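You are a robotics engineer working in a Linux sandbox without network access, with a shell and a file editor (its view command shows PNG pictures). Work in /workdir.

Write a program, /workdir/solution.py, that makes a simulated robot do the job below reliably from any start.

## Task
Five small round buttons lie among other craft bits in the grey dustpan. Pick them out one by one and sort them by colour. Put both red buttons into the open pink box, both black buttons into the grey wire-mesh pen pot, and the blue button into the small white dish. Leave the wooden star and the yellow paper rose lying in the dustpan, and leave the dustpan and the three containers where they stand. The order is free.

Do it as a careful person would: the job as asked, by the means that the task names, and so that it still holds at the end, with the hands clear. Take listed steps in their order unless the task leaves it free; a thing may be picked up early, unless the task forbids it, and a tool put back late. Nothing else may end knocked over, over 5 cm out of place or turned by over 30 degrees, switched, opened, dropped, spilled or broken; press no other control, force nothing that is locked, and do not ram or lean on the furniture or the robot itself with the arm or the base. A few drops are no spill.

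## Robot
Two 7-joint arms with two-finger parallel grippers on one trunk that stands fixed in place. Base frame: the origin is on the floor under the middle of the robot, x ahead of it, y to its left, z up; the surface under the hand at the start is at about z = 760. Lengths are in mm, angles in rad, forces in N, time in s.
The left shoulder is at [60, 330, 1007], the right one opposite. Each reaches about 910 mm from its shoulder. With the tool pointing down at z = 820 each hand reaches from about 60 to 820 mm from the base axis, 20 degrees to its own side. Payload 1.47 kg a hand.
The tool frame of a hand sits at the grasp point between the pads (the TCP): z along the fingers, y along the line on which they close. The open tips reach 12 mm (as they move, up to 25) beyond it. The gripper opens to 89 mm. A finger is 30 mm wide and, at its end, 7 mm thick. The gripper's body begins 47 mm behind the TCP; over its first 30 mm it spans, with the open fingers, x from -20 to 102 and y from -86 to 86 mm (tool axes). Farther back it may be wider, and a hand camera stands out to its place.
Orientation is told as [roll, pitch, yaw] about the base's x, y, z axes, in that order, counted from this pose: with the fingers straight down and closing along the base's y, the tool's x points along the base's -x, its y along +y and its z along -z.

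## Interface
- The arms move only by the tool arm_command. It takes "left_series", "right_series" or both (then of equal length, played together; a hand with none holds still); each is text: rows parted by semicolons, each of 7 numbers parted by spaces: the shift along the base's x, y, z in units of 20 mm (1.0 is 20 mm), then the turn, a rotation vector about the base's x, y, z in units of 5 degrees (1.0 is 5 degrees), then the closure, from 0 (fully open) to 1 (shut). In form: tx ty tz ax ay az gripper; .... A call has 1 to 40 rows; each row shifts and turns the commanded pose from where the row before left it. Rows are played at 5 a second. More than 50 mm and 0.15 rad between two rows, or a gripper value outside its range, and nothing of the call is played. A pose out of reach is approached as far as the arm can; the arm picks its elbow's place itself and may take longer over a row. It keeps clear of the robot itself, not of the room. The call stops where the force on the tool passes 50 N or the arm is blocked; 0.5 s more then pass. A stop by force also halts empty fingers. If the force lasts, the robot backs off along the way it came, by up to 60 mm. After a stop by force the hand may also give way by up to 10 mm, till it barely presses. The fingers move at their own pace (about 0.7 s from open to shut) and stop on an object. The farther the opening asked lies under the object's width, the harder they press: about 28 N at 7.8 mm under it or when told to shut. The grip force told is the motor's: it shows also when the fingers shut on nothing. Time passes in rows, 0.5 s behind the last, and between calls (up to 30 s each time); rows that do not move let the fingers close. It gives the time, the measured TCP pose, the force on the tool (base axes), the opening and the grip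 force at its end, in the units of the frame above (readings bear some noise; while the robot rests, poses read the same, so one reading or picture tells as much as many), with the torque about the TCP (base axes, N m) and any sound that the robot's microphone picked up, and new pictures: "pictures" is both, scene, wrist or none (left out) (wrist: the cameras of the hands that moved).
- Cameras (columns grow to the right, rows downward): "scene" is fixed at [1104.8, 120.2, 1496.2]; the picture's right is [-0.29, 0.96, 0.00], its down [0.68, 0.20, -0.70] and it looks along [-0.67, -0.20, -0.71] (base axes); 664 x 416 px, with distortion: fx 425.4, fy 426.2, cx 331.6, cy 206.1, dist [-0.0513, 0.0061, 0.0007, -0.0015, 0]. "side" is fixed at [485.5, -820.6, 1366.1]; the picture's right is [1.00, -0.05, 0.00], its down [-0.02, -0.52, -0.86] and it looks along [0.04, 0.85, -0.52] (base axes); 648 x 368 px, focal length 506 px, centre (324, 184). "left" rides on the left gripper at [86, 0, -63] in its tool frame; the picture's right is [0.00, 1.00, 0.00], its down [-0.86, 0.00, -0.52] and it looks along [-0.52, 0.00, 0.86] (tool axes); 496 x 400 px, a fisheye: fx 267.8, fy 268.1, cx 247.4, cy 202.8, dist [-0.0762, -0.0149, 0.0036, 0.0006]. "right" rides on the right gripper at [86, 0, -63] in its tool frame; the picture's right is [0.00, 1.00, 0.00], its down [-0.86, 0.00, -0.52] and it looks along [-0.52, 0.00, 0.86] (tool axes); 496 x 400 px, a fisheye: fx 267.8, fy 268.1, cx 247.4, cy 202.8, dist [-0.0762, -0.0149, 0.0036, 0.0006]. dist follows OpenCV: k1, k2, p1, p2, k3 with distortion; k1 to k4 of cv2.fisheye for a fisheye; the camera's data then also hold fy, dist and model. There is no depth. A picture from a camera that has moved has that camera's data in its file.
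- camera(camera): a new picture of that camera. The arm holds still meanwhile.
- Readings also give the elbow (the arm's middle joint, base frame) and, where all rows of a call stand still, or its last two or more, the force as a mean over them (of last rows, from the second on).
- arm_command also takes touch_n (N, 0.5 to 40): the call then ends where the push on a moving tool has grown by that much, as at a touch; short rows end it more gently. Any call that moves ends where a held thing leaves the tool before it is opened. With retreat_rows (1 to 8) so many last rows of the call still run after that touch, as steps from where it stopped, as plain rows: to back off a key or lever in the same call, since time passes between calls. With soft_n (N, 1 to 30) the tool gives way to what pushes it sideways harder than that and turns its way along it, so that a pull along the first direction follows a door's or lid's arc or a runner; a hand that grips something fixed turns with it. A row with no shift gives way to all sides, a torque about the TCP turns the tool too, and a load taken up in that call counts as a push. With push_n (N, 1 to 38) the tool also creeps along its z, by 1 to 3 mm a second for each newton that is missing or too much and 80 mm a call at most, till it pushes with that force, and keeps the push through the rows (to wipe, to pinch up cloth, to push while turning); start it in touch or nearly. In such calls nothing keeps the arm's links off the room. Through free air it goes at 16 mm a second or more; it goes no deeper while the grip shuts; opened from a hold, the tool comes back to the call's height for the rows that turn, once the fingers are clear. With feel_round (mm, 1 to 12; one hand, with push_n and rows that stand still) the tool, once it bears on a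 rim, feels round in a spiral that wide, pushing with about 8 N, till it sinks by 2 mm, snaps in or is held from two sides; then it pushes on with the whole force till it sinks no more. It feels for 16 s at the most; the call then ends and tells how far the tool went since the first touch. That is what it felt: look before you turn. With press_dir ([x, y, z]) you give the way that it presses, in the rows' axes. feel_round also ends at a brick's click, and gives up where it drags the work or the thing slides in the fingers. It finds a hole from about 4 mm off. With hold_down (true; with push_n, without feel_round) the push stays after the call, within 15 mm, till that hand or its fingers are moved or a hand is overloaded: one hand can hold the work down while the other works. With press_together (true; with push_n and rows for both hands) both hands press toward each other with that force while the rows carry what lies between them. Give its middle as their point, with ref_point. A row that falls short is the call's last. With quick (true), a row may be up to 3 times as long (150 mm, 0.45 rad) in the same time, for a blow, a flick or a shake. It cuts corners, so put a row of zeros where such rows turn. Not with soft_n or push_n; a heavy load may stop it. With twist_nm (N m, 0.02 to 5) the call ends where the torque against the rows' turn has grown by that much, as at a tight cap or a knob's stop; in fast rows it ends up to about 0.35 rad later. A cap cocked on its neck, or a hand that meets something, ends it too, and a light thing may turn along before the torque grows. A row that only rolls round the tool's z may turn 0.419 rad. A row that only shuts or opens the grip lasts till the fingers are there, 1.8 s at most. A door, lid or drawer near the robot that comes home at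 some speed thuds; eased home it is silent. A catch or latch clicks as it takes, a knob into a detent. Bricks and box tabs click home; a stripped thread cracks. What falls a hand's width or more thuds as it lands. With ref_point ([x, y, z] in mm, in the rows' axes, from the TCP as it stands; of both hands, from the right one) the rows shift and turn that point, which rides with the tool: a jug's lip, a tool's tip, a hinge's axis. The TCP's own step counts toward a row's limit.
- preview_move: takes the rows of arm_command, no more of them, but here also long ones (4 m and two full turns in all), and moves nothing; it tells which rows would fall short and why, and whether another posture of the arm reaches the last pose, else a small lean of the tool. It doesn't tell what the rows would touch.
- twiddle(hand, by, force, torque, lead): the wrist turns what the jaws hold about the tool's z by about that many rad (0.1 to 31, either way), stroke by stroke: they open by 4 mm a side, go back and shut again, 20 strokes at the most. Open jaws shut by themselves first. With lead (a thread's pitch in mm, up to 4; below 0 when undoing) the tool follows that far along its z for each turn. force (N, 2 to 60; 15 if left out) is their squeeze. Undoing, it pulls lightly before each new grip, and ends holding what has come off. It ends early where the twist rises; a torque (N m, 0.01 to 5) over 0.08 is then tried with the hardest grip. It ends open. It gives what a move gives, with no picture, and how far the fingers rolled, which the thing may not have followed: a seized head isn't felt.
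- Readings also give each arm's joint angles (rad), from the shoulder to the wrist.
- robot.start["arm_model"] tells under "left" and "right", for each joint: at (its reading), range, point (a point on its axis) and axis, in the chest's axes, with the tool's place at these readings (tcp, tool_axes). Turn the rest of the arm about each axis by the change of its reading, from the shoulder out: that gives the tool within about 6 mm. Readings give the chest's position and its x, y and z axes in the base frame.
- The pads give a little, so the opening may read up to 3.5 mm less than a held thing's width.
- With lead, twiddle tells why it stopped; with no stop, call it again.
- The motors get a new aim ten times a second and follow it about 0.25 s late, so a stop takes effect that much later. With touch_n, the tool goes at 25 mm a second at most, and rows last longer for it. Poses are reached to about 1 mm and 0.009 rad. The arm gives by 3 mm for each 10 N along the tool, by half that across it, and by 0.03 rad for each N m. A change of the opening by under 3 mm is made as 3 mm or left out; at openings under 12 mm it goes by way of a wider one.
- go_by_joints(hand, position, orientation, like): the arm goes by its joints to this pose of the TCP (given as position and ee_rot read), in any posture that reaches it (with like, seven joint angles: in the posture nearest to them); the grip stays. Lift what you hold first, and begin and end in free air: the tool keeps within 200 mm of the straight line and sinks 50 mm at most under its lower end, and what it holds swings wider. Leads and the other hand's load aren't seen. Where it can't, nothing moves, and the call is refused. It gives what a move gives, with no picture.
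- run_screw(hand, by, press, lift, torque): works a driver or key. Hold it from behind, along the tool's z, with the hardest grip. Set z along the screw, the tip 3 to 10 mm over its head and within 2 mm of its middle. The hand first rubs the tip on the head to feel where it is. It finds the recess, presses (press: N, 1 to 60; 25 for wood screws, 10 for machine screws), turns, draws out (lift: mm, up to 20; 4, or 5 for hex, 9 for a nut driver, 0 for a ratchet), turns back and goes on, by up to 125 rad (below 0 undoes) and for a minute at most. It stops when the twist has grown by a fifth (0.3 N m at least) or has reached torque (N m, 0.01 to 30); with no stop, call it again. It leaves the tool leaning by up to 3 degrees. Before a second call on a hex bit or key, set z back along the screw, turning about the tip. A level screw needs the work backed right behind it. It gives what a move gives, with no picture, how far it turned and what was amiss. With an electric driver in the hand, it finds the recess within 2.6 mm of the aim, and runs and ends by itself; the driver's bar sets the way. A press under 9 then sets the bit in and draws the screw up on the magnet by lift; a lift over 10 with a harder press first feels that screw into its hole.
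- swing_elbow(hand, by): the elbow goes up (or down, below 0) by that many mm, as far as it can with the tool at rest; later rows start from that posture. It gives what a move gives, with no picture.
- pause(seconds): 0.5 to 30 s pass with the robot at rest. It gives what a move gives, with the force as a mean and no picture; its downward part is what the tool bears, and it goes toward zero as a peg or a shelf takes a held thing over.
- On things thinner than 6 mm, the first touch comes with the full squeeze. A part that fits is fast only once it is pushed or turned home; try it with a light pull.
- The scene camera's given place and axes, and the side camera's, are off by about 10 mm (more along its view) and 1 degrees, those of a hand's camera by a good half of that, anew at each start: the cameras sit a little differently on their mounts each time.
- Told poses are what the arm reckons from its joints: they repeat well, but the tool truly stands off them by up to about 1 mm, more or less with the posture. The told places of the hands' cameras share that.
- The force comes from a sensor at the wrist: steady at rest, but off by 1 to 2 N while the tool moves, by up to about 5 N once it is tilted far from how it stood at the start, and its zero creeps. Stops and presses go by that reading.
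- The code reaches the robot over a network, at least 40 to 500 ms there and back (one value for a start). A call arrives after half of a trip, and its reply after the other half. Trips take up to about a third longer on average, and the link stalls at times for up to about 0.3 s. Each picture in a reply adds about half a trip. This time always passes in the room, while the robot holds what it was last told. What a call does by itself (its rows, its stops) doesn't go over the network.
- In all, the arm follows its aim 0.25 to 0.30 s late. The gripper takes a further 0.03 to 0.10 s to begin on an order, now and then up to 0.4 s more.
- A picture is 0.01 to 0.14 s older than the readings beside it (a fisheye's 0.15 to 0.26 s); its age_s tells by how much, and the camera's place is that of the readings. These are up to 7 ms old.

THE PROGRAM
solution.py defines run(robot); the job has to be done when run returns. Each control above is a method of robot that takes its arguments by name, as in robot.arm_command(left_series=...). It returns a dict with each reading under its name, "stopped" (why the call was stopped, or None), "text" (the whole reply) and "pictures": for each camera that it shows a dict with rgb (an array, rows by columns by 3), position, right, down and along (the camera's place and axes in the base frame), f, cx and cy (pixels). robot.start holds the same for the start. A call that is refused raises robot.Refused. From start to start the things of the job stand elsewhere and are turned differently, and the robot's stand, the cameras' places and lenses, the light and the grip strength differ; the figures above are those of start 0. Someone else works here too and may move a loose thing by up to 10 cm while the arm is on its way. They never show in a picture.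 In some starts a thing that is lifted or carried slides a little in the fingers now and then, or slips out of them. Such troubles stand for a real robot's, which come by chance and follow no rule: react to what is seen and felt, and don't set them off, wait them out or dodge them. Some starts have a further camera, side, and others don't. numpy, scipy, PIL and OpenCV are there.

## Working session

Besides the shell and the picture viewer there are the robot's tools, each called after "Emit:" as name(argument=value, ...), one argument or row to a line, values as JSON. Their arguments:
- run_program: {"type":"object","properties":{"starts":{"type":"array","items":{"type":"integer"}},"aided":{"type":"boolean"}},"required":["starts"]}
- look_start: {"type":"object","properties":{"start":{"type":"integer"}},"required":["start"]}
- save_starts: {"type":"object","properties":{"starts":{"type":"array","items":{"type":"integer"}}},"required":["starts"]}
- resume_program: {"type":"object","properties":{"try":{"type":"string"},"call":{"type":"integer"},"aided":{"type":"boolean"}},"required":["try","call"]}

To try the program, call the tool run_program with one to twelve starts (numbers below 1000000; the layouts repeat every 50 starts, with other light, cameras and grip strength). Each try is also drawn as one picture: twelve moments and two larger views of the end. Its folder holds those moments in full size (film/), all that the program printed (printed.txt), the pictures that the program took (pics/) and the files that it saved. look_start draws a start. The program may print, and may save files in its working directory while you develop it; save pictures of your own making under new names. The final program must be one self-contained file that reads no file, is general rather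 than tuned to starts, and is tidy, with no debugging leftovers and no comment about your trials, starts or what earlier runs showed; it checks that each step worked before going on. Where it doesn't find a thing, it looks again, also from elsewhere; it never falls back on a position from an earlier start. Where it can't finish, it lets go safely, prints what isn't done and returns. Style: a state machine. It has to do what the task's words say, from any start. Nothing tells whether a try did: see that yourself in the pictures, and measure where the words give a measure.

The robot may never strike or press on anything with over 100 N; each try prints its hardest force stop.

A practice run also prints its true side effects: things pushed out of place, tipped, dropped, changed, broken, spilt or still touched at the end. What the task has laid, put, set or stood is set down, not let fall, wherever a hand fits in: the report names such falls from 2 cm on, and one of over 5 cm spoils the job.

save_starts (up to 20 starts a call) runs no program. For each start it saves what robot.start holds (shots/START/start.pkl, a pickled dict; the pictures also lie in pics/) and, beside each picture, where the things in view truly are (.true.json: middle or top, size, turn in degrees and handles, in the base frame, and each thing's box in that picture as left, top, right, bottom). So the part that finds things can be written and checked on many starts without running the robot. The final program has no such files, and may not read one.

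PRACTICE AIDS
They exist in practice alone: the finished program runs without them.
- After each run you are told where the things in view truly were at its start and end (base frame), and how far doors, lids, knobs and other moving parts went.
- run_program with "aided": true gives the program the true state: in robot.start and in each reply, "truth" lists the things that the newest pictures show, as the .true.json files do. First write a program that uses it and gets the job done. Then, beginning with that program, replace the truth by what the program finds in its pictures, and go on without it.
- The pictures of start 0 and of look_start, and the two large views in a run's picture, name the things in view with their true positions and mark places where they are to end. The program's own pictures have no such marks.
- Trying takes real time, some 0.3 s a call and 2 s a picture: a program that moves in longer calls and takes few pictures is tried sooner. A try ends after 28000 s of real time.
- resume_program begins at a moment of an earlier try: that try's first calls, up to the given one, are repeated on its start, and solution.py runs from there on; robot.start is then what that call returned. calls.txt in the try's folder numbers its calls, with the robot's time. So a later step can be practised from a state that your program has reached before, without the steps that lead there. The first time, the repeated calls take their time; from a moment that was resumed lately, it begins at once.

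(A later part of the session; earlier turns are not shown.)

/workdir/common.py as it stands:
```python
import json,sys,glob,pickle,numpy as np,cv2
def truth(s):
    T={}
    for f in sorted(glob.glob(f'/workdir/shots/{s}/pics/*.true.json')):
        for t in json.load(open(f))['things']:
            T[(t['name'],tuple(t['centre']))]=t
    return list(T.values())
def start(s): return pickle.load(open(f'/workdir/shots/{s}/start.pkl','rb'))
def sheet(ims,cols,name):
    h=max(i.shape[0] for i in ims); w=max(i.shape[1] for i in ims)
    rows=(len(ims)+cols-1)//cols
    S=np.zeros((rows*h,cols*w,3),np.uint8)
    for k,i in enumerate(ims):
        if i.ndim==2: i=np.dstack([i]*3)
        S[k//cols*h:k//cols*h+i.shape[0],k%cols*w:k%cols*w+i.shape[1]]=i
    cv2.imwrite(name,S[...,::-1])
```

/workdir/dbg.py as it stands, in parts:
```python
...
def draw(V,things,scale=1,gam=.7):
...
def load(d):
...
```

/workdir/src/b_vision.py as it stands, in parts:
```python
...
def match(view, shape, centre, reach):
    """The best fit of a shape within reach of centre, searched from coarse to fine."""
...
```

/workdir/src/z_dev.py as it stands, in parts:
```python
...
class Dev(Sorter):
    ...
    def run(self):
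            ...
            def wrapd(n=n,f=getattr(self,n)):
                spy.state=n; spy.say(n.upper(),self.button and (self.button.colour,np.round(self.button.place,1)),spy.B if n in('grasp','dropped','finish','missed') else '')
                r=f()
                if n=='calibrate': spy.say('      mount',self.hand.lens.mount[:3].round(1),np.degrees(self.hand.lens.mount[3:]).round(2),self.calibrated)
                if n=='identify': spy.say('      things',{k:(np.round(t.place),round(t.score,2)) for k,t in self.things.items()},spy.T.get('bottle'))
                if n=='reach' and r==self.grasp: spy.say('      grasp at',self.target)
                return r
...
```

Emit:
run_program(
  starts=[78,67,54,74,85,43],
  aided=true,
)

```text
start 78: the program ran to its end; ended at 388 s after 140 calls; force stops 0; side effects: none; picture: runs/008_start78/film.png
truly, at the start (base frame, mm): button middle [608.0, 120.0, 765.0], turned -90.0 degrees; gift box middle [768.0, 70.0, 780.0], turned -90.0 degrees; button middle [488.0, 120.0, 765.0], turned -90.0 degrees; button middle [488.0, 50.0, 766.0], turned -90.0 degrees; pen pot middle [589.0, -226.0, 809.0], turned 87.0 degrees; button middle [548.0, 60.0, 766.0], turned -90.0 degrees; button middle [608.0, 50.0, 766.0], turned -90.0 degrees; bead dish middle [915.0, -108.0, 775.0], turned 162.0 degrees; masking tape roll middle [520.0, -350.0, 769.0], turned -90.0 degrees; rolled paper rose middle [548.0, 135.0, 769.0], turned -90.0 degrees; dustpan middle [548.0, 128.0, 792.0], turned -90.0 degrees
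truly, at the end (base frame, mm): button middle [766.0, 70.0, 764.0], turned -126.0 degrees; gift box middle [768.0, 70.0, 780.0], turned -90.0 degrees; button middle [797.0, 43.0, 764.0], turned -102.0 degrees; button middle [588.0, -220.0, 769.0], turned -99.0 degrees; pen pot middle [589.0, -225.0, 809.0], turned 87.0 degrees; button middle [590.0, -224.0, 766.0], turned -117.0 degrees; button middle [730.0, -1.0, 764.0], turned -159.0 degrees; bead dish middle [915.0, -108.0, 775.0], turned 162.0 degrees; masking tape roll middle [520.0, -350.0, 769.0], turned -90.0 degrees; cardboard base middle [449.0, 628.0, 765.0], turned 0.0 degrees; dustpan middle [548.0, 129.0, 792.0], turned -90.0 degrees
truly, parts that move: printer print key slides from 0 (shut) to 2 (open) mm: -0 at the start, -0 to -0 on the way, -0 at the end; printer power key slides from 0 (shut) to 2 (open) mm: -0 at the start, -0 to -0 on the way, -0 at the end; glue gun stand turns from 0 (shut) to 95 (open) degrees: 0.2 at the start, 0.2 to 0.2 on the way, 0.2 at the end; glue gun switch slides from 0 (shut) to 7 (open) mm: 0 at the start, 0 to 0 on the way, 0 at the end
a black button slipped out of the fingers
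a blue button slipped out of the fingers
not done: only 0 of 1 blue seen in the dish
cpu 18 misses 4

start 67: the program ran to its end; ended at 826 s after 282 calls; force stops 0; side effects: none; picture: runs/008_start67/film.png
truly, at the start (base frame, mm): button middle [430.0, 43.0, 765.0], turned -90.0 degrees; gift box middle [618.0, -155.0, 780.0], turned -17.0 degrees; button middle [310.0, 43.0, 765.0], turned -90.0 degrees; button middle [310.0, -27.0, 766.0], turned -90.0 degrees; pen pot middle [281.0, -375.0, 809.0], turned 157.0 degrees; button middle [370.0, -17.0, 766.0], turned -90.0 degrees; button middle [430.0, -27.0, 766.0], turned -90.0 degrees; bead dish middle [804.0, -178.0, 775.0], turned 110.0 degrees; rolled paper rose middle [370.0, 58.0, 769.0], turned -90.0 degrees; dustpan middle [370.0, 51.0, 792.0], turned -90.0 degrees; wooden star middle [470.0, 11.0, 766.0], turned -90.0 degrees; masking tape roll middle [420.0, -350.0, 769.0], turned -90.0 degrees
truly, at the end (base frame, mm): button middle [617.0, -155.0, 764.0], turned -136.0 degrees; gift box middle [618.0, -155.0, 780.0], turned -17.0 degrees; button middle [568.0, -140.0, 764.0], turned -171.0 degrees; button middle [302.0, -373.0, 768.0], turned -109.0 degrees; pen pot middle [281.0, -375.0, 809.0], turned 157.0 degrees; button middle [282.0, -374.0, 766.0], turned -136.0 degrees; button middle [804.0, -161.0, 770.0], turned 31.0 degrees; bead dish middle [804.0, -178.0, 775.0], turned 110.0 degrees; masking tape roll middle [420.0, -350.0, 769.0], turned -90.0 degrees; wooden star middle [468.0, 14.0, 766.0], turned -91.0 degrees; dustpan middle [368.0, 55.0, 792.0], turned -91.0 degrees; cardboard base middle [349.0, 628.0, 765.0], turned 0.0 degrees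; rolled paper rose middle [369.0, 62.0, 769.0], turned -91.0 degrees; green paper sheet middle [650.0, -418.0, 762.0], its own corners [[541.0, -273.0, 761.0], [549.0, -568.0, 770.0], [759.0, -561.0, 774.0], [751.0, -267.0, 761.0]], 100% lying open; glue bottle cap middle [825.0, -275.0, 880.0], turned -105.0 degrees
truly, parts that move: printer print key slides from 0 (shut) to 2 (open) mm: -0 at the start, -0 to -0 on the way, -0 at the end; printer power key slides from 0 (shut) to 2 (open) mm: -0 at the start, -0 to -0 on the way, -0 at the end; glue gun switch slides from 0 (shut) to 7 (open) mm: 0 at the start, 0 to 0 on the way, 0 at the end; glue gun stand turns from 0 (shut) to 95 (open) degrees: 0.2 at the start, 0.2 to 0.2 on the way, 0.2 at the end; glue gun trigger slides from 0 (shut) to 11 (open) mm: -0 at the start, -0 to -0 on the way, -0 at the end
a black button slipped out of the fingers
a blue button slipped out of the fingers
a blue button slipped out of the fingers
a black button slipped out of the fingers
a black button slipped out of the fingers
all buttons sorted
cpu 35 misses 21

start 54: the program ran to its end; ended at 244 s after 90 calls; force stops 0; side effects: none; picture: runs/008_start54/film.png
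truly, at the start (base frame, mm): button middle [430.0, 79.0, 765.0], turned -90.0 degrees; gift box middle [590.0, 29.0, 780.0], turned -90.0 degrees; button middle [310.0, 79.0, 765.0], turned -90.0 degrees; button middle [310.0, 9.0, 766.0], turned -90.0 degrees; pen pot middle [262.0, -277.0, 809.0], turned -154.0 degrees; button middle [370.0, 19.0, 766.0], turned -90.0 degrees; button middle [430.0, 9.0, 766.0], turned -90.0 degrees; bead dish middle [567.0, -137.0, 775.0], turned -8.0 degrees; rolled paper rose middle [370.0, 94.0, 769.0], turned -90.0 degrees; dustpan middle [370.0, 87.0, 792.0], turned -90.0 degrees; wooden star middle [470.0, 47.0, 766.0], turned -90.0 degrees; masking tape roll middle [420.0, -300.0, 769.0], turned -90.0 degrees
truly, at the end (base frame, mm): button middle [589.0, 29.0, 764.0], turned -119.0 degrees; gift box middle [590.0, 29.0, 780.0], turned -90.0 degrees; button middle [590.0, 80.0, 764.0], turned -83.0 degrees; button middle [268.0, -276.0, 769.0], turned -132.0 degrees; pen pot middle [263.0, -275.0, 809.0], turned -153.0 degrees; button middle [262.0, -276.0, 766.0], turned -119.0 degrees; button middle [567.0, -136.0, 770.0], turned -110.0 degrees; bead dish middle [567.0, -137.0, 775.0], turned -8.0 degrees; masking tape roll middle [420.0, -300.0, 769.0], turned -90.0 degrees; wooden star middle [469.0, 49.0, 766.0], turned -90.0 degrees; dustpan middle [369.0, 89.0, 792.0], turned -90.0 degrees; green paper sheet middle [650.0, -368.0, 762.0], its own corners [[541.0, -223.0, 761.0], [549.0, -518.0, 770.0], [759.0, -511.0, 774.0], [751.0, -217.0, 761.0]], 100% lying open; glue bottle cap middle [825.0, -225.0, 880.0], turned -105.0 degrees; cardboard base middle [349.0, 678.0, 765.0], turned 0.0 degrees; rolled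 paper rose middle [369.0, 96.0, 769.0], turned -90.0 degrees; gift box lid middle [340.0, -500.0, 768.0], turned -90.0 degrees
truly, parts that move: printer print key slides from 0 (shut) to 2 (open) mm: -0 at the start, -0 to -0 on the way, -0 at the end
all buttons sorted
cpu 11 misses 0

start 74: the program ran to its end; ended at 221 s after 91 calls; force stops 0; side effects: none; picture: runs/008_start74/film.png
truly, at the start (base frame, mm): button middle [508.0, 120.0, 765.0], turned -90.0 degrees; gift box middle [843.0, -2.0, 780.0], turned 165.0 degrees; button middle [388.0, 120.0, 765.0], turned -90.0 degrees; button middle [388.0, 50.0, 766.0], turned -90.0 degrees; pen pot middle [495.0, -133.0, 809.0], turned 163.0 degrees; button middle [448.0, 60.0, 766.0], turned -90.0 degrees; button middle [508.0, 50.0, 766.0], turned -90.0 degrees; bead dish middle [646.0, -111.0, 775.0], turned 75.0 degrees; rolled paper rose middle [448.0, 135.0, 769.0], turned -90.0 degrees; dustpan middle [448.0, 128.0, 792.0], turned -90.0 degrees; wooden star middle [548.0, 88.0, 766.0], turned -90.0 degrees; masking tape roll middle [470.0, -350.0, 769.0], turned -90.0 degrees
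truly, at the end (base frame, mm): button middle [819.0, 3.0, 764.0], turned -130.0 degrees; gift box middle [844.0, -2.0, 780.0], turned 165.0 degrees; button middle [864.0, -12.0, 764.0], turned -111.0 degrees; button middle [490.0, -121.0, 768.0], turned -119.0 degrees; pen pot middle [494.0, -131.0, 809.0], turned 162.0 degrees; button middle [498.0, -134.0, 766.0], turned -103.0 degrees; button middle [648.0, -111.0, 770.0], turned -108.0 degrees; bead dish middle [646.0, -111.0, 775.0], turned 75.0 degrees; masking tape roll middle [470.0, -350.0, 769.0], turned -90.0 degrees; cardboard base middle [399.0, 628.0, 765.0], turned 0.0 degrees; dustpan middle [446.0, 130.0, 792.0], turned -90.0 degrees; wooden star middle [546.0, 90.0, 766.0], turned -90.0 degrees; green paper sheet middle [700.0, -418.0, 762.0], its own corners [[591.0, -273.0, 761.0], [599.0, -568.0, 770.0], [809.0, -561.0, 774.0], [801.0, -267.0, 761.0]], 100% lying open; rolled paper rose middle [446.0, 137.0, 769.0], turned -90.0 degrees
truly, parts that move: printer print key slides from 0 (shut) to 2 (open) mm: -0 at the start, -0 to -0 on the way, -0 at the end; printer power key slides from 0 (shut) to 2 (open) mm: -0 at the start, -0 to -0 on the way, -0 at the end; printer lid turns from 0 (shut) to 105 (open) degrees: -0 at the start, -0 to -0 on the way, -0 at the end
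all buttons sorted
cpu 12 misses 0

start 85: the program ran to its end; ended at 611 s after 212 calls; force stops 0; side effects: button was dropped, not set down; button was dropped, not set down; button was let fall 9 cm into its place; button was let fall 10 cm into its place; picture: runs/008_start85/film.png
truly, at the start (base frame, mm): button middle [480.0, 32.0, 765.0], turned -90.0 degrees; gift box middle [640.0, -18.0, 780.0], turned -90.0 degrees; button middle [360.0, 32.0, 765.0], turned -90.0 degrees; button middle [360.0, -38.0, 766.0], turned -90.0 degrees; pen pot middle [468.0, -273.0, 809.0], turned 135.0 degrees; button middle [420.0, -28.0, 766.0], turned -90.0 degrees; button middle [480.0, -38.0, 766.0], turned -90.0 degrees; bead dish middle [833.0, -221.0, 775.0], turned -54.0 degrees; rolled paper rose middle [420.0, 47.0, 769.0], turned -90.0 degrees; dustpan middle [420.0, 40.0, 792.0], turned -90.0 degrees; masking tape roll middle [470.0, -400.0, 769.0], turned -90.0 degrees; wooden star middle [520.0, 0.0, 766.0], turned -90.0 degrees
truly, at the end (base frame, mm): button middle [640.0, -20.0, 764.0], turned 143.0 degrees; gift box middle [641.0, -19.0, 780.0], turned -90.0 degrees; button middle [641.0, -71.0, 764.0], turned -20.0 degrees; button middle [397.0, -137.0, 762.0], turned -104.0 degrees; pen pot middle [468.0, -274.0, 809.0], turned 135.0 degrees; button middle [467.0, -275.0, 766.0], turned -118.0 degrees; button middle [833.0, -220.0, 770.0], turned -120.0 degrees; bead dish middle [833.0, -221.0, 775.0], turned -54.0 degrees; masking tape roll middle [470.0, -400.0, 769.0], turned -90.0 degrees; dustpan middle [418.0, 45.0, 792.0], turned -91.0 degrees; wooden star middle [517.0, 3.0, 767.0], turned -91.0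 degrees; rolled paper rose middle [418.0, 52.0, 770.0], turned -91.0 degrees; cardboard base middle [399.0, 578.0, 765.0], turned 0.0 degrees
truly, parts that move: printer print key slides from 0 (shut) to 2 (open) mm: -0 at the start, -0 to -0 on the way, -0 at the end; glue gun stand turns from 0 (shut) to 95 (open) degrees: 0.2 at the start, 0.2 to 0.2 on the way, 0.2 at the end; printer power key slides from 0 (shut) to 2 (open) mm: -0 at the start, -0 to -0 on the way, -0 at the end; glue gun trigger slides from 0 (shut) to 11 (open) mm: -0 at the start, -0 to -0 on the way, -0 at the end
a black button slipped out of the fingers
a red button slipped out of the fingers
a red button slipped out of the fingers
not done: only 1 of 2 black seen in the pot
cpu 28 misses 12

start 43: the program ran to its end; ended at 362 s after 130 calls; force stops 0; side effects: button was dropped, not set down; button was let fall 20 cm into its place; picture: runs/008_start43/film.png
truly, at the start (base frame, mm): button middle [542.0, 120.0, 765.0], turned -90.0 degrees; gift box middle [702.0, 70.0, 780.0], turned -90.0 degrees; button middle [422.0, 120.0, 765.0], turned -90.0 degrees; button middle [422.0, 50.0, 766.0], turned -90.0 degrees; pen pot middle [680.0, -114.0, 809.0], turned 25.0 degrees; button middle [482.0, 60.0, 766.0], turned -90.0 degrees; button middle [542.0, 50.0, 766.0], turned -90.0 degrees; bead dish middle [849.0, 33.0, 775.0], turned -179.0 degrees; rolled paper rose middle [482.0, 135.0, 769.0], turned -90.0 degrees; dustpan middle [482.0, 128.0, 792.0], turned -90.0 degrees; wooden star middle [582.0, 88.0, 766.0], turned -90.0 degrees
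truly, at the end (base frame, mm): button middle [703.0, 77.0, 764.0], turned -122.0 degrees; gift box middle [702.0, 70.0, 780.0], turned -90.0 degrees; button middle [651.0, 85.0, 764.0], turned -70.0 degrees; button middle [683.0, -119.0, 769.0], turned -111.0 degrees; pen pot middle [681.0, -117.0, 809.0], turned 26.0 degrees; button middle [680.0, -118.0, 766.0], turned -100.0 degrees; button middle [840.0, 27.0, 770.0], turned -104.0 degrees; bead dish middle [843.0, 30.0, 775.0], turned -178.0 degrees; masking tape roll middle [470.0, -350.0, 769.0], turned -90.0 degrees; cardboard base middle [399.0, 628.0, 765.0], turned 0.0 degrees; dustpan middle [482.0, 129.0, 792.0], turned -90.0 degrees; wooden star middle [581.0, 89.0, 766.0], turned -90.0 degrees; rolled paper rose middle [482.0, 136.0, 769.0], turned -90.0 degrees; green paper sheet middle [700.0, -418.0, 762.0], its own corners [[591.0, -273.0, 761.0], [599.0, -568.0, 770.0], [809.0, -561.0, 774.0], [801.0, -267.0, 761.0]], 100% lying open
truly, parts that move: printer print key slides from 0 (shut) to 2 (open) mm: -0 at the start, -0 to -0 on the way, -0 at the end; printer power key slides from 0 (shut) to 2 (open) mm: -0 at the start, -0 to -0 on the way, -0 at the end; printer lid turns from 0 (shut) to 105 (open) degrees: -0 at the start, -0 to -0 on the way, -0 at the end
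a red button slipped out of the fingers
all buttons sorted
cpu 23 misses 16
```

```bash
ls /workdir/runs
```

```text
004_start0
005_start28
005_start4
006_start1
007_start1
008_start43
008_start54
008_start67
008_start74
008_start78
008_start85
```

```bash
cd /workdir && cat > tr.py <<'EOF'
import sys,re
# tr.py run [from_call to_call] [l]  : condensed trace
d=sys.argv[1]; a=int(sys.argv[2]) if len(sys.argv)>2 else 0; b=int(sys.argv[3]) if len(sys.argv)>3 else 9999; loc='l' in sys.argv[4:]; brief='b' in sys.argv[4:]
n=0; out=''
for l in open(f'/workdir/runs/{d}/trace.txt'):
    l=l.rstrip().replace('np.complex128','').replace('np.float64','').replace('.0,',',').replace('.0]',']').replace(', ',' ')
    m=re.match(r'\s+(\d+) (\d+\.\d) \[(.*?)\] w (\S+) Fz (\S+) (P?)\s*(.*)',l)
    if m:
        n=int(m[1])
        if a<=n<=b:
            st=m[7]; st='TOUCH' if 'as much as' in st else 'LEFT' if 'left the tool' in st else st[:90]
            p=[float(x) for x in m[3].split()]
            if brief: out+=' %d'%n+(':'+st if st else '')
            else: out+=' | %d t%.0f %.0f,%.0f,%.1f w%s%s %s'%(n,float(m[2]),p[0],p[1],p[2]-785,m[4],m[6],st)
        continue
    if not a<=n<=b: continue
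    if 'locate' in l:
        if loc or 'WRONG' in l: out+=' {'+l.strip()[7:]+'}'
        continue
    if 'grasp at' in l: continue
    if l[0]!=' ':
        if not l.startswith(('DROPPED','FINISH')): l=l.split('[[')[0]
        if not l.startswith(('REACH','DROPPED','FINISH')): l=l.split(' ')[0]
        out+=('\n' if not brief or l.startswith(('REACH','DROPPED','AUDIT','SEARCH','FINISH')) else ' ')+l
    else: out+='\n'+l
print(out)
EOF
python3 tr.py 008_start78 10 999 b | cut -c1-420
```

```text
 10
      mount [-1.3  5.4  6.5] [ 0.17 -0.42  0.34] True IDENTIFY {dish (586+230.5j) 0 score 0.56 err 472.0 WRONG}
      things {'pan': ((546+66j) 0.89) 'box': ((766+71j) 0.73) 'pot': ((586-226j) 0.69) 'dish': ((913-108j) 0.81) 'bottle': ((917-264j) 0.45)} Thing(place=(925-275j) yaw=-1.8325957145940461 score=1 colour=None) CHOOSE 11 {pot (589.5-234.5j) 0 score 0.54 err 8.5 WRONG}
REACH ('black' (546.6+60.8j))
   12 45.4 [546.8 60.2 909.8] w 35.6 Fz 0.2 13 GRASP
   14 52.2 [548 60.5 800.3] w 35.6 Fz 0.6 15:TOUCH
   16 56.2 [547.5 60.6 788.6] w 21.2 Fz 1.8
   17 57.7 [546.7 60.8 797.7] w 21.2 Fz -0.1 CARRY 18 AIM
   19 63.2 [588.6 -225 909.5] w 21.2 Fz 0.4 20 LOWER
   21 66.2 [589.4 -226.7 894.7] w 21.2 Fz 0.5
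   22 69.1 [588.6 -226.6 846.4] w 21.2 Fz 0.2
   23 71.1 [589.1 -227 834.8] w 21.2 Fz 0.3 RELEASE
   24 72.5 [589.7 -225.8 834.9] w 26.4 Fz 0.4 25 CHOOSE 26
REACH ('black' (486.8+50.6j))
   27 80.3 [487.1 50.2 909.9] w 35.6 Fz 0.1 28 GRASP
   29 87.2 [486.6 50.4 800.3] w 35.6 Fz -0.1 30:TOUCH
   31 91.3 [488.1 51 788.9] w 21.6 Fz 1.5
   32 92.8 [487.6 50.6 798.3] w 21.6 Fz 0.3 CARRY 33:LEFT
DROPPED ('black' (486.8+50.6j)) [[608 120 765 0] [488 121 765 0] [547 -115 762 0] [590 -226 766 0] [608 50 766 0]]
   34 97.5 [578.4 -197.2 941.2] w 35.6 Fz 0.3 CHOOSE 35
REACH ('black' (547.5-114.9j))
   36 100.9 [547.9 -114.8 909.8] w 35.6 Fz 0.1 37 GRASP
   38 107.8 [545.5 -113.9 796.7] w 35.6 Fz 0.3 39:TOUCH
   40 112.0 [545.6 -113.4 785] w 21.6 Fz 1.7
   41 113.4 [545.3 -114.1 794.2] w 21.6 Fz 0.2 CARRY 42 AIM
   43 117.8 [588.1 -226.2 910.2] w 21.6 Fz -0.3 44 LOWER
   45 121.0 [589.2 -224.2 895.2] w 21.6 Fz 0.2
   46 123.9 [589.8 -224 846.3] w 21.6 Fz 0.3
   47 126.2 [589 -224.1 833.9] w 21.6 Fz 0.4 RELEASE
   48 127.6 [589.1 -224 834.6] w 26.4 Fz 1.9 49 CHOOSE 50
REACH ('blue' (606.5+51j))
   51 135.8 [606.3 51.1 908.6] w 35.6 Fz 0.1 52 GRASP
   53 142.7 [607.1 51.1 800.8] w 35.6 Fz 0.5 54:TOUCH
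   55 146.9 [606.4 51.7 788.8] w 21.6 Fz 1.5
   56 148.4 [605.8 51.3 798] w 21.6 Fz -0.3 CARRY 57:LEFT
DROPPED ('blue' (606.5+51j)) [[608 120 765 0] [488 121 765 0] [588 -220 769 0] [590 -224 766 0] [730 -1 764 0]]
   58 153.2 [757.5 -62.6 907.9] w 35.6 Fz 0.1 CHOOSE 59
REACH ('blue' (729.3-0.9j)) MISSED CHOOSE 60
REACH ('blue' (729+0.1j)) MISSED CHOOSE 61
REACH ('blue' (728.7+0.5j)) MISSED CHOOSE 62
REACH ('blue' (728.7+0j)) MISSED CHOOSE 63 64 {pan (570.6+76.2j) 181 score 0.51 err 25.3 WRONG} 65 {pan (568.1+67.5j) 90 score 0.80 err 20.3 WRONG} {box (765+61.9j) 90 score 0.70 err 8.7 WRONG} CHOOSE 66
REACH ('red' (606.7+121.2j))
   67 177.9 [604.9 119.6 908.8] w 35.6 Fz -0.3 68 GRASP
   69 184.8 [607.1 121 800.1] w 35.6 Fz -0.3 70:TOUCH
   71 189.0 [607.5 121.9 788.5] w 21.6 Fz 1.4
   72 190.4 [607.3 121.2 796.4] w 21.6 Fz -0.4 CARRY 73 {pan (521.2+90.6j) 172 score 0.58 err 36.4 WRONG} AIM
   74 196.5 [712.5 40.2 907.7] w 21.6 Fz -0.5 75 LOWER
   76 202.3 [741.1 56.5 834.3] w 21.6 Fz 0.0
   77 204.6 [755.2 62.3 803.4] w 21.6 Fz 0.2 78:TOUCH RELEASE
   79 208.9 [757 64.9 791.5] w 26.4 Fz 0.0 80 CHOOSE 81
REACH ('red' (488+121.4j))
   82 216.3 [487.9 122 909.9] w 35.6 Fz -0.7 83 GRASP
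   84 223.2 [487.5 121.6 800.1] w 35.6 Fz -0.5 85:TOUCH
   86 227.6 [487.2 121.8 788.5] w 21.6 Fz 1.4
   87 229.0 [486.4 122.1 797.5] w 21.6 Fz -0.8 CARRY 88 {pan (520+87.5j) 174 score 0.53 err 35.3 WRONG} AIM
   89 235.2 [732.5 12 906.6] w 21.6 Fz -0.5 90 LOWER
   91 240.9 [766.5 30.1 834] w 21.6 Fz -0.5
   92 243.6 [781.6 36.8 802.8] w 21.2 Fz -0.2 93:TOUCH RELEASE
   94 247.9 [785.5 39.2 793.1] w 26.4 Fz 0.8 95 CHOOSE 96 97 98
AUDIT 99 100 101 102 103
SEARCH 104 105 106 107 108 109 110 111 112 113 114 115
SEARCH 116 117 118 119 120 121 122 123 124 125 126 127
SEARCH 128 129 130 131 132 133 134 135 136 137 138 139
SEARCH
FINISH ('red' (488+121.4j)) [[766 70 764 0] [797 43 764 0] [588 -220 769 0] [590 -224 766 0] [730 -1 764 0]]
  140 387.6 [448.8 -200.1 1064.4] w 26.4 Fz -0.7
```

```bash
cd /workdir && for s in 85 43; do python3 tr.py 008_start$s 10 999 b | cut -c1-330; done
```

```text
 10
      mount [-1.3  4.5  2.7] [-0.62  0.13 -0.18] True IDENTIFY {pot (470-281j) 0 score 0.60 err 8.2 WRONG}
      things {'pan': ((421-23j) 1.0) 'box': ((641-21j) 0.67) 'pot': ((469-274j) 0.74) 'dish': ((836-226j) 0.8) 'bottle': ((872-314j) 0.29)} Thing(place=(875-325j) yaw=-1.8325957145940461 score=1 colour=None) CHOOSE 11 {pot (469.5-281.5j) 0 score 0.56 err 8.6 WRONG}
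REACH ('black' (420.5-28.7j))
   12 44.7 [420.4 -28.6 910] w 35.6 Fz -0.5 13 GRASP
   14 51.3 [420 -29.1 800.5] w 35.6 Fz -0.2 15:TOUCH
   16 55.3 [420.1 -27.9 789.2] w 21.6 Fz 1.7
   17 56.6 [419.3 -28.3 798.3] w 21.6 Fz -0.1 CARRY 18 AIM
   19 61.5 [467.9 -273.5 910.4] w 21.6 Fz 0.1 20 LOWER
   21 64.4 [468.2 -274.5 894.9] w 21.6 Fz 0.0
   22 67.2 [468.5 -274.4 847.4] w 21.6 Fz -0.2
   23 69.4 [467.4 -274.8 834.9] w 21.6 Fz 0.1 RELEASE
   24 70.8 [467.7 -273.9 835] w 26.5 Fz 0.7 25 CHOOSE 26
REACH ('blue' (480.1-38.6j))
   27 78.0 [480.5 -38.8 910.3] w 35.6 Fz 0.4 28 GRASP
   29 84.6 [479.9 -38 799.2] w 35.6 Fz -0.1 30:TOUCH
   31 88.5 [479.9 -38.8 789.5] w 21.6 Fz 2.5
   32 89.9 [479.8 -39 798.7] w 21.6 Fz -0.2 CARRY 33 AIM
   34 95.5 [794.8 -225.8 908.8] w 21.6 Fz 0.0 35 LOWER
   36 101.3 [817.3 -221.9 826] w 21.6 Fz -0.1
   37 102.9 [822.9 -221.8 807] w 21.6 Fz -0.4 38:TOUCH RELEASE
   39 107.0 [825.6 -222.2 797.5] w 26.5 Fz -0.3 40 CHOOSE 41 {pot (471.5-284j) 0 score 0.58 err 10.6 WRONG}
REACH ('black' (360.6-38.2j))
   42 115.1 [360 -38.6 910.2] w 35.6 Fz -0.3 43 GRASP
   44 121.8 [359.2 -37.1 800.1] w 35.6 Fz -0.2 45:TOUCH
   46 125.7 [360.6 -37.9 789.8] w 21.6 Fz 2.5
   47 127.1 [359.8 -37.9 798.6] w 21.6 Fz -0.4 CARRY 48:LEFT
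DROPPED ('black' (360.6-38.2j)) [[479 33 765 0] [359 34 765 0] [397 -123 764 9] [467 -275 766 0] [833 -220 770 0]]
   49 130.9 [417.1 -164.6 929.1] w 35.6 Fz -0.1 CHOOSE 50
REACH ('black' (398.9-123.4j))
   51 134.0 [398.8 -123.2 909.8] w 35.6 Fz -0.2 52 GRASP
   53 140.6 [398.4 -122.9 800.1] w 35.6 Fz -0.2 54:TOUCH
   55 144.1 [398.3 -121.9 791.1] w 11.5 Fz 1.2
   56 145.5 [398 -122.2 790.9] w 26.5 Fz 0.1 MISSED CHOOSE 57 {pot (468.5-283j) 0 score 0.58 err 9.0 WRONG}
REACH ('red' (479.4+32.1j))
   58 150.7 [479.9 32.6 909.7] w 35.6 Fz -0.2 59 GRASP
   60 157.4 [479.6 32.7 800.3] w 35.6 Fz -0.1 61:TOUCH
   62 161.1 [480 32.7 788.9] w 21.6 Fz 1.7
   63 162.5 [479.4 32.7 797.4] w 21.6 Fz 0.0 CARRY 64:LEFT
DROPPED ('red' (479.4+32.1j)) [[613 39 764 180] [359 34 765 0] [398 -126 763 8] [467 -275 766 0] [833 -220 770 0]]
   65 167.3 [640.7 -21.1 910.4] w 35.6 Fz 0.1 CHOOSE 66
REACH ('red' (614.5+38.7j))
   67 171.4 [613.8 39.2 909.5] w 35.6 Fz 0.6 68 GRASP
   69 178.1 [613.7 39.1 799.4] w 35.6 Fz 0.2 70:TOUCH
   71 182.2 [613 39.2 787] w 22.0 Fz 1.4
   72 183.6 [612.7 39.5 796.2] w 22.0 Fz -0.3 CARRY 73 {pan (380.6+16.9j) 158 score 0.51 err 53.9 WRONG} {dish (818.5-209.5j) 0 score 0.57 err 18.5 WRONG} AIM
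   74 188.3 [640.5 -19.3 909.5] w 22.0 Fz 0.0 75 LOWER
   76 193.6 [640.2 -19.5 836.9] w 22.0 Fz 0.2
   77 196.0 [641.4 -20.3 799.5] w 22.0 Fz 0.1 78:TOUCH RELEASE
   79 200.2 [641.3 -20.3 788.2] w 26.5 Fz 0.0 80 CHOOSE 81 {pot (471.5-283j) 0 score 0.57 err 9.7 WRONG}
REACH ('red' (360.7+32.9j))
   82 207.4 [360.4 32.8 909.7] w 35.6 Fz 0.1 83 GRASP
   84 214.1 [359.2 33 801.2] w 35.6 Fz 0.2 85:TOUCH
   86 218.0 [359.6 33.4 788.7] w 21.6 Fz 2.1
   87 219.3 [359.5 32.5 798.2] w 21.6 Fz -0.2 CARRY 88:LEFT
DROPPED ('red' (360.7+32.9j)) [[640 -19 764 180] [687 -57 765 172] [398 -126 763 7] [467 -275 766 0] [833 -220 770 0]]
   89 224.4 [640.2 -19.9 909.7] w 35.6 Fz 0.4 CHOOSE 90
REACH ('red' (687.4-58.9j))
   91 228.3 [687.3 -58.8 910.7] w 35.6 Fz 0.3 92 GRASP
   93 235.0 [687.5 -58.8 798.4] w 35.6 Fz -0.2 94:TOUCH
   95 239.3 [687.4 -58.4 787.6] w 21.6 Fz 2.3
   96 240.7 [687 -59.1 796.1] w 21.6 Fz 0.1 CARRY 97 {pan (378.1+16.9j) 159 score 0.51 err 55.0 WRONG} {dish (820-208.5j) 0 score 0.56 err 18.0 WRONG} AIM
   98 246.7 [641.4 -70.3 909.6] w 21.6 Fz -0.1 99 LOWER
  100 251.9 [641.9 -71 837.4] w 21.6 Fz 0.1
  101 254.2 [640.8 -70.9 798.5] w 21.6 Fz 0.1 102:TOUCH RELEASE
  103 258.1 [640.9 -71 788.6] w 26.5 Fz 0.0 104 CHOOSE 105 {pot (469.5-283.5j) 0 score 0.58 err 9.6 WRONG}
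REACH ('black' (399.3-124.7j))
  106 267.6 [399.6 -124.5 909.5] w 35.6 Fz 0.0 107 GRASP
  108 274.3 [397.5 -125.4 800.2] w 35.6 Fz 0.2 109:TOUCH
  110 278.1 [398.3 -124.6 790.6] w 11.5 Fz 3.6
  111 279.5 [396.7 -125.3 789.3] w 26.5 Fz 1.8 MISSED CHOOSE 112 {pot (471-283j) 0 score 0.59 err 9.5 WRONG}
REACH ('black' (398.7-125.4j))
  113 287.1 [399 -125.1 910] w 35.3 Fz 0.5 114 GRASP
  115 293.8 [400 -129.1 800.6] w 35.6 Fz 0.3 116:TOUCH
  117 297.6 [399.8 -128.2 790.8] w 10.1 Fz 2.6
  118 299.4 [399.6 -128.5 789.5] w 27.2 Fz 0.4 MISSED CHOOSE 119 {pot (469-283.5j) 0 score 0.59 err 9.6 WRONG}
REACH ('black' (397-126.6j))
  120 305.9 [397.2 -126.5 910.1] w 36.4 Fz 0.1 121 GRASP
  122 312.6 [395.6 -127.4 800.8] w 36.4 Fz 0.5 123:TOUCH
  124 317.2 [396.5 -127.4 790.2] w 12.4 Fz 3.1
  125 318.6 [396.5 -127.5 789.1] w 27.2 Fz 1.0 MISSED CHOOSE 126 {pot (470.5-282j) 0 score 0.57 err 8.4 WRONG} 127 128
AUDIT 129 130 131 132 133
SEARCH 134 135 136 137 138 139 140 141 CHOOSE 142 {pan (435.6-28.1j) 98 score 0.62 err 20.4 WRONG}
REACH ('black' (420.5+183.9j))
  143 373.1 [420.1 183.7 911] w 36.4 Fz 0.8 144 MISSED CHOOSE 145
REACH ('black' (410.1+191.5j))
  146 384.2 [410.3 191.8 910.2] w 36.4 Fz 0.4 147:TOUCH MISSED CHOOSE 148
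REACH ('black' (413+190.4j))
  149 395.5 [402.8 191.2 910.2] w 36.4 Fz 0.4 150 MISSED CHOOSE 151
REACH ('black' (412+191.7j))
  152 405.6 [412.2 191.6 909.9] w 36.4 Fz 0.4 153:TOUCH MISSED CHOOSE 154 155
REACH ('black' (402.1+207.4j))
  156 417.0 [392.7 207.4 911.5] w 36.4 Fz 0.5 157 MISSED CHOOSE 158 159 160 {pan (431.2-31.2j) 98 score 0.57 err 18.9 WRONG} CHOOSE 161 162 163
AUDIT 164 165 166 167 168
SEARCH 169 170 171 CHOOSE 172
REACH ('black' (398.6-138.4j))
  173 474.3 [399.1 -138.8 910.1] w 36.4 Fz 0.4 174 GRASP
  175 480.9 [397.3 -137.8 797.2] w 36.4 Fz 0.2 176:TOUCH
  177 484.1 [397.4 -137.6 790.5] w 12.4 Fz 0.4
  178 485.5 [397.4 -137.6 790.7] w 27.2 Fz 0.7 MISSED CHOOSE 179 180 181 CHOOSE 182 {pot (469.5-283j) 0 score 0.58 err 9.1 WRONG} 183 184
AUDIT 185 186 187 188 189
SEARCH 190 191 192 193 CHOOSE 194 {pan (439.4-28.1j) 95 score 0.58 err 24.7 WRONG}
REACH ('black' (404.3+188.7j))
  195 543.6 [394.9 189.8 911.4] w 36.4 Fz 0.8 196 MISSED CHOOSE 197 198
REACH ('black' (405.6+209.2j))
  199 561.8 [395.5 212.6 910.9] w 36.4 Fz 0.8 200 MISSED CHOOSE 201 202 203 {pan (431.2-31.2j) 98 score 0.58 err 19.5 WRONG} CHOOSE 204 {pot (470-282.5j) 0 score 0.58 err 8.7 WRONG} 205 206
AUDIT 207 208 209 210 211
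SEARCH
FINISH ('black' (405.6+209.2j)) [[640 -20 764 180] [641 -71 764 180] [397 -137 762 1] [467 -275 766 0] [833 -220 770 0]]
  212 611.3 [449.6 -200.6 1065.1] w 36.4 Fz 0.6
 10
      mount [ 3.5  0.3 -1.1] [0.19 0.4  0.01] True IDENTIFY {pan (464.4+76.9j) 2 score 0.52 err 21.3 WRONG} {pan (500+65j) 91 score 0.75 err 18.0 WRONG} {pot (683-123j) 0 score 0.59 err 9.5 WRONG} {pot (674-136j) 0 score 0.53 err 22.8 WRONG} {dish (560+232j) 0 score 0.55 err 350.9 WRONG}
      things {'pan': ((481+66j) 0.8) 'box': ((698+69j) 0.58) 'pot': ((683-123j) 0.59) 'dish': ((848+32j) 0.87)} Thing(place=(875-275j) yaw=-1.8325957145940461 score=1 colour=None) CHOOSE 11 {pot (680.5-124.5j) 0 score 0.56 err 10.5 WRONG}
REACH ('black' (481.7+59.4j))
   12 44.3 [482.2 59.8 909.6] w 35.5 Fz -0.1 13 GRASP
   14 51.0 [481 59.6 800] w 35.5 Fz -0.2 15:TOUCH
   16 55.2 [481.3 59.3 789.4] w 21.5 Fz 1.8
   17 56.6 [480.6 58.9 797.6] w 21.5 Fz -0.3 CARRY 18 AIM
   19 61.8 [677.7 -113.2 910.4] w 21.5 Fz -0.1 20 LOWER
   21 64.8 [680.5 -116.9 894.1] w 21.5 Fz 0.1
   22 67.6 [678.6 -116.3 845.5] w 21.5 Fz -0.4
   23 69.6 [679.8 -117.3 835.1] w 21.5 Fz -0.1 RELEASE
   TRUTH moved pot (680-114j) (680-117j)
   24 71.0 [679.9 -117.3 835.1] w 26.3 Fz -0.1 25 CHOOSE 26 {pot (679.5-128j) 0 score 0.56 err 11.0 WRONG}
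REACH ('blue' (541.7+48.5j))
   27 78.2 [541.4 48.6 910.3] w 35.5 Fz -0.1 28 GRASP
   29 84.9 [541.3 49.4 800.4] w 35.5 Fz 0.5 30:TOUCH
   31 88.7 [540.4 49.7 789.4] w 21.5 Fz 1.8
   32 90.1 [540.2 48.9 799.2] w 21.5 Fz 0.0 CARRY 33 {box (679.4+116.9j) 0 score 0.51 err 52.0 WRONG} AIM
   34 95.4 [749.5 -11.6 904.2] w 21.5 Fz -1.1 35 LOWER
   36 101.9 [811.8 14.5 822.1] w 21.5 Fz -0.7
   37 103.5 [821.4 19.8 806.4] w 21.5 Fz -0.4 38:TOUCH RELEASE
   39 107.5 [829.1 22.6 797.5] w 26.3 Fz -0.2
   TRUTH moved dish (848+32j) (843+30j) 40 CHOOSE 41 {pot (679.5-125j) 0 score 0.57 err 8.0 WRONG}
REACH ('black' (420.5+49.7j))
   42 115.3 [420.7 49.1 909.7] w 35.5 Fz 0.0 43 GRASP
   44 122.1 [421.6 49.8 800.1] w 35.5 Fz 0.2 45:TOUCH
   46 125.9 [421.1 50.5 789.3] w 21.8 Fz 2.0
   47 127.3 [420.7 50.6 798.5] w 21.8 Fz -0.3 CARRY 48 AIM
   49 132.9 [679.7 -116.8 910.1] w 21.8 Fz 0.1 50 LOWER
   51 135.9 [682.3 -118.6 895] w 21.8 Fz -0.1
   52 138.7 [682.2 -118.7 846.6] w 21.8 Fz -0.4
   53 140.8 [682 -118.8 834.6] w 21.8 Fz -0.4 RELEASE
   54 142.2 [682.2 -118.5 835.3] w 26.3 Fz 1.2 55 CHOOSE 56 {pot (680-126j) 0 score 0.57 err 9.1 WRONG}
REACH ('red' (541+120.3j))
   57 150.4 [541.4 120.1 910] w 35.5 Fz 0.4 58 GRASP
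   59 157.1 [541.5 119.6 800.9] w 35.5 Fz 0.0 60:TOUCH
   61 161.2 [540.3 119.9 788.8] w 21.8 Fz 2.0
   62 162.6 [540.3 119.3 797.8] w 21.8 Fz 0.3 CARRY 63 64 AIM
   65 170.8 [680.7 62.8 910.1] w 21.5 Fz 0.3 66 LOWER
   67 176.2 [691 68.9 836.2] w 21.5 Fz 0.1
   68 178.6 [696.3 73.2 801.1] w 21.5 Fz 0.2 69:TOUCH RELEASE
   70 182.9 [698.5 74 790.3] w 26.3 Fz 0.0 71 CHOOSE 72 {pot (679.5-127.5j) 0 score 0.57 err 10.6 WRONG}
REACH ('red' (422.5+121.1j))
   73 190.0 [422.7 121.8 909.1] w 35.5 Fz 0.0 74 GRASP
   75 196.7 [421.3 120.7 800.9] w 35.5 Fz 0.0 76:TOUCH
   77 200.8 [421.2 120.3 788.9] w 21.5 Fz 2.4
   78 202.2 [421 119.7 798.3] w 21.5 Fz -0.4 CARRY 79 80 AIM
   81 211.7 [668.1 46.2 908.9] w 21.5 Fz -0.2 82 CARRY 83 84 AIM
   85 224.0 [667.9 47.5 910] w 21.5 Fz -0.6 86 CARRY 87 88:LEFT
DROPPED ('red' (422.5+121.1j)) [[703 77 764 0] [651 85 764 180] [683 -119 769 0] [680 -118 766 0] [840 27 770 0]]
   89 234.5 [666.5 52.5 995.4] w 35.5 Fz -0.4 CHOOSE 90 {pot (676.5-126.5j) 0 score 0.54 err 10.5 WRONG}
REACH ('red' (650.3+84.2j)) MISSED CHOOSE 91 {pot (679.5-127.5j) 0 score 0.54 err 10.6 WRONG}
REACH ('black' (571.9+173j))
   92 241.2 [569.6 162.6 913] w 35.5 Fz -0.2 93 MISSED CHOOSE 94 {pan (490.6+65.6j) 91 score 0.63 err 8.6 WRONG}
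REACH ('red' (650.4+84.3j)) MISSED CHOOSE 95 {pot (680.5-125.5j) 0 score 0.55 err 8.5 WRONG}
REACH ('black' (570.9+175.2j))
   96 256.4 [569.1 164.1 912.8] w 35.5 Fz 0.3 97 MISSED CHOOSE 98 99 {pan (491.2+65j) 89 score 0.84 err 9.3 WRONG} 100
REACH ('black' (465.3+301j)) MISSED CHOOSE 101 {pan (491.9+56.2j) 97 score 0.64 err 13.9 WRONG}
REACH ('black' (481+275.1j))
  102 274.0 [476.6 257.4 909.5] w 35.5 Fz 0.1 103 MISSED CHOOSE 104 {pan (479.4+75.6j) 77 score 0.65 err 10.0 WRONG}
REACH ('black' (475.2+283j)) MISSED CHOOSE 105 {pan (495.6+58.8j) 95 score 0.62 err 15.4 WRONG}
REACH ('black' (476.9+280.9j)) MISSED CHOOSE 106 {pan (495.6+58.8j) 96 score 0.64 err 15.4 WRONG}
REACH ('black' (475.6+282.5j)) MISSED CHOOSE 107 {pan (500.6+63.1j) 92 score 0.61 err 18.8 WRONG} 108
REACH ('black' (465.9+300.7j)) MISSED CHOOSE 109 {pan (491.9+56.2j) 97 score 0.64 err 13.9 WRONG} 110
REACH ('black' (467.5+295.5j)) MISSED CHOOSE 111 {pan (491.2+57.5j) 97 score 0.62 err 12.6 WRONG} 112
REACH ('black' (466.6+297.2j)) MISSED CHOOSE 113 {pan (491.9+56.9j) 97 score 0.63 err 13.4 WRONG} 114 115 CHOOSE 116 {pot (680-127j) 0 score 0.55 err 10.0 WRONG}
REACH ('red' (650.5+84.8j)) MISSED CHOOSE 117 {pot (681-125.5j) 0 score 0.53 err 8.5 WRONG}
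REACH ('black' (570.5+175j))
  118 322.4 [573.6 160 914.8] w 35.5 Fz 0.2 119 MISSED CHOOSE 120 {pan (494.4+65j) 90 score 0.66 err 12.4 WRONG}
REACH ('red' (649.7+82.9j)) MISSED CHOOSE 121 {pan (491.2+67.5j) 90 score 0.67 err 9.4 WRONG} 122 123 {pan (462.5+66.2j) 88 score 0.66 err 19.5 WRONG}
REACH ('black' (585.1+166.5j)) MISSED CHOOSE 124 {pot (680.5-126j) 0 score 0.54 err 9.0 WRONG} 125 126
AUDIT 127 128 129
FINISH ('black' (585.1+166.5j)) [[703 77 764 0] [651 85 764 180] [683 -119 769 0] [680 -118 766 0] [840 27 770 0]]
  130 361.4 [450 -199.8 1065.2] w 35.5 Fz 0.1
```

```bash
cd /workdir && sed -i 's/ Fz (\\S+) (P?)\\s\*(.\*)/ Fz (\\S+) ?(P?)\\s*(.*)/' tr.py && python3 tr.py 008_start67 10 999 b | grep -v "^SEARCH\|^AUDIT" | sed 's/{[^}]*}//g' | cut -c1-200 | head -48; grep -h "TRUTH" runs/008*/trace.txt | sed 's/np.complex128//g'
```

```text
 10
      mount [-2.4  1.7 -2.7] [-0.39 -0.27  0.03] True IDENTIFY 
      things  Thing(place=(825-275j) yaw=-1.8325957145940461 score=1 colour=None) CHOOSE 11
REACH ('black' (369.7-16.9j)) 12 13 GRASP 14 15:TOUCH 16 17 CARRY 18:LEFT
DROPPED ('black' (369.7-16.9j)) [[430 43 765 0] [310 44 765 0] [309 -26 766 0] [366 -13 766 0] [429 -27 766 0]] 19 CHOOSE 20
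REACH ('black' (365.9-12.3j)) 21 22 GRASP 23 24:TOUCH 25 26 CARRY 27 AIM 28 29 LOWER 30 31 32 RELEASE 33 34 CHOOSE 35
REACH ('blue' (428.8-25.9j)) 36 37 GRASP 38 39:TOUCH 40 41 CARRY 42:LEFT
DROPPED ('blue' (428.8-25.9j)) [[429 45 765 0] [309 45 765 0] [309 -25 766 0] [282 -374 766 0] [755 -111 762 180]] 43 CHOOSE 44
REACH ('blue' (754.8-110.6j)) 45 46 GRASP 47 48:TOUCH 49 50 CARRY 51 AIM 52 53 LOWER 54:LEFT
DROPPED ('blue' (754.8-110.6j)) [[429 45 765 0] [309 45 765 0] [309 -25 766 0] [282 -374 766 0] [804 -161 770 180]] 55 CHOOSE 56
REACH ('blue' (802.3-159.4j)) MISSED CHOOSE 57
REACH ('blue' (802.8-159.7j)) MISSED CHOOSE 58 
REACH ('blue' (802.4-159.8j)) MISSED CHOOSE 59
REACH ('blue' (802.7-159.6j)) MISSED CHOOSE 60 61  62 CHOOSE 63
REACH ('black' (308-24.6j)) 64 65 GRASP 66 67:TOUCH
   TRUTH moved pan (369-10j) (367-9j) 68 69 CARRY 70:LEFT
DROPPED ('black' (308-24.6j)) [[428 45 765 0] [308 47 765 0] [302 -111 763 8] [282 -374 766 0] [804 -161 770 180]] 71 CHOOSE 72
REACH ('black' (304.1-109.5j)) 73 74 GRASP 75 76:TOUCH 77 78 MISSED CHOOSE 79
REACH ('red' (428.1+45.9j)) 80 81 GRASP 82 83:TOUCH 84 85 CARRY 86 AIM 87 88 LOWER 89 90 91:TOUCH RELEASE 92 93 CHOOSE 94
REACH ('red' (309.5+47.7j)) 95 96 GRASP 97 98:TOUCH 99 100 CARRY 101 AIM 102 103 LOWER 104 105 106:TOUCH RELEASE 107 108 CHOOSE 109 110
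REACH ('black' (306.2-111.8j)) 111 112 GRASP 113 114:TOUCH 115 116 MISSED CHOOSE 117 118
REACH ('black' (302.4-116.9j)) 119 120 GRASP 121 122:TOUCH 123 124 MISSED CHOOSE 125
REACH ('black' (301.6-116.3j)) 126 127 GRASP 128 129:TOUCH 130 131 MISSED CHOOSE 132 133  134 CHOOSE 135 136 137
REACH ('black' (360.8+195.8j)) 153 154:TOUCH MISSED CHOOSE 155
REACH ('black' (362.8+203.8j)) 156 157 MISSED CHOOSE 158
REACH ('black' (362.5+201.5j)) MISSED CHOOSE 159
REACH ('black' (362.4+202.3j)) MISSED CHOOSE 160 161
REACH ('black' (349.7+218.4j)) 162 163 MISSED CHOOSE 164 165
REACH ('black' (353+213.9j)) 166 167 MISSED CHOOSE 168 169
REACH ('black' (351.6+215.7j)) 170 171 MISSED CHOOSE 172 173 174
REACH ('black' (386.6+197.1j)) MISSED CHOOSE 175 176
REACH ('black' (344.4+219.4j)) 177 178 MISSED CHOOSE 179 180 181
REACH ('black' (388.5+196.5j)) 182 183:TOUCH MISSED CHOOSE 184  185 186 CHOOSE 187
REACH ('black' (301.5-125.5j)) 188 189 GRASP 190 191:TOUCH 192 193 MISSED CHOOSE 194 195  196 CHOOSE 197 198 199
REACH ('black' (377.9+197.3j)) 232 233:TOUCH MISSED CHOOSE 234 235 236
REACH ('black' (379.7+203.1j)) 237 238:TOUCH MISSED CHOOSE 239 240 241 CHOOSE 242
REACH ('black' (300.7-128.6j)) 243 244 GRASP 245 246:TOUCH 247 248 CARRY 249 AIM 250 251 CARRY 252 AIM 253 254 CARRY 255 AIM 256 257 CARRY 258 AIM 259 260 CARRY 261 AIM 262 263 CARRY 264 AIM 265 266 C
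DROPPED ('black' (300.7-128.6j)) [[617 -155 764 0] [568 -140 764 0] [284 -349 783 59] [282 -374 766 0] [804 -161 770 180]] 272 CHOOSE 273 274 275 CHOOSE 276 277 278
FINISH ('black' (300.7-128.6j)) [[617 -155 764 0] [568 -140 764 0] [302 -373 768 10] [282 -374 766 0] [804 -161 770 180]] 282
   TRUTH moved pot (680-114j) (680-117j)
   TRUTH moved dish (848+32j) (843+30j)
   TRUTH moved pot (262-277j) (262-274j)
   TRUTH moved pan (369-10j) (367-9j)
```

```bash
cd /workdir && grep -A1 -E "^ +(63|64|79|80|82|86) " runs/008_start43/trace.txt | grep locate | sed 's/np.complex128//'; grep -A1 -E "^ +(249|251|252|254) " runs/008_start67/trace.txt | grep locate; python3 -c "
from dbg import *
A={V.i:V for V in load('runs/008_start43')}; B={V.i:V for V in load('runs/008_start67')};C={V.i:V for V in load('runs/008_start85')}
sheet([draw(V,[]) for V in (A[63],A[82],A[93],B[251],B[249],C[52])],3,'pics/a.png')"
```

```text
      locate box (701.9+69.4j) 90 score 0.48 err 0.6 
      locate box (701.2+73.8j) 90 score 0.51 err 3.8 
      locate box (702.5+69.4j) 90 score 0.48 err 0.8 
      locate box (702.5+74.4j) 90 score 0.52 err 4.4 
      locate box (679.4+132.5j) 0 score 0.45 err 66.5 
      locate box (679.4+131.2j) 0 score 0.46 err 65.3 
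      locate pot (281-374.5j) 0 score 0.46 err 0.5 
      locate pot (281.5-375j) 0 score 0.42 err 0.5 
      locate pot (281.5-373.5j) 0 score 0.48 err 1.6 
      locate pot (282.5-375j) 0 score 0.44 err 1.5 
```

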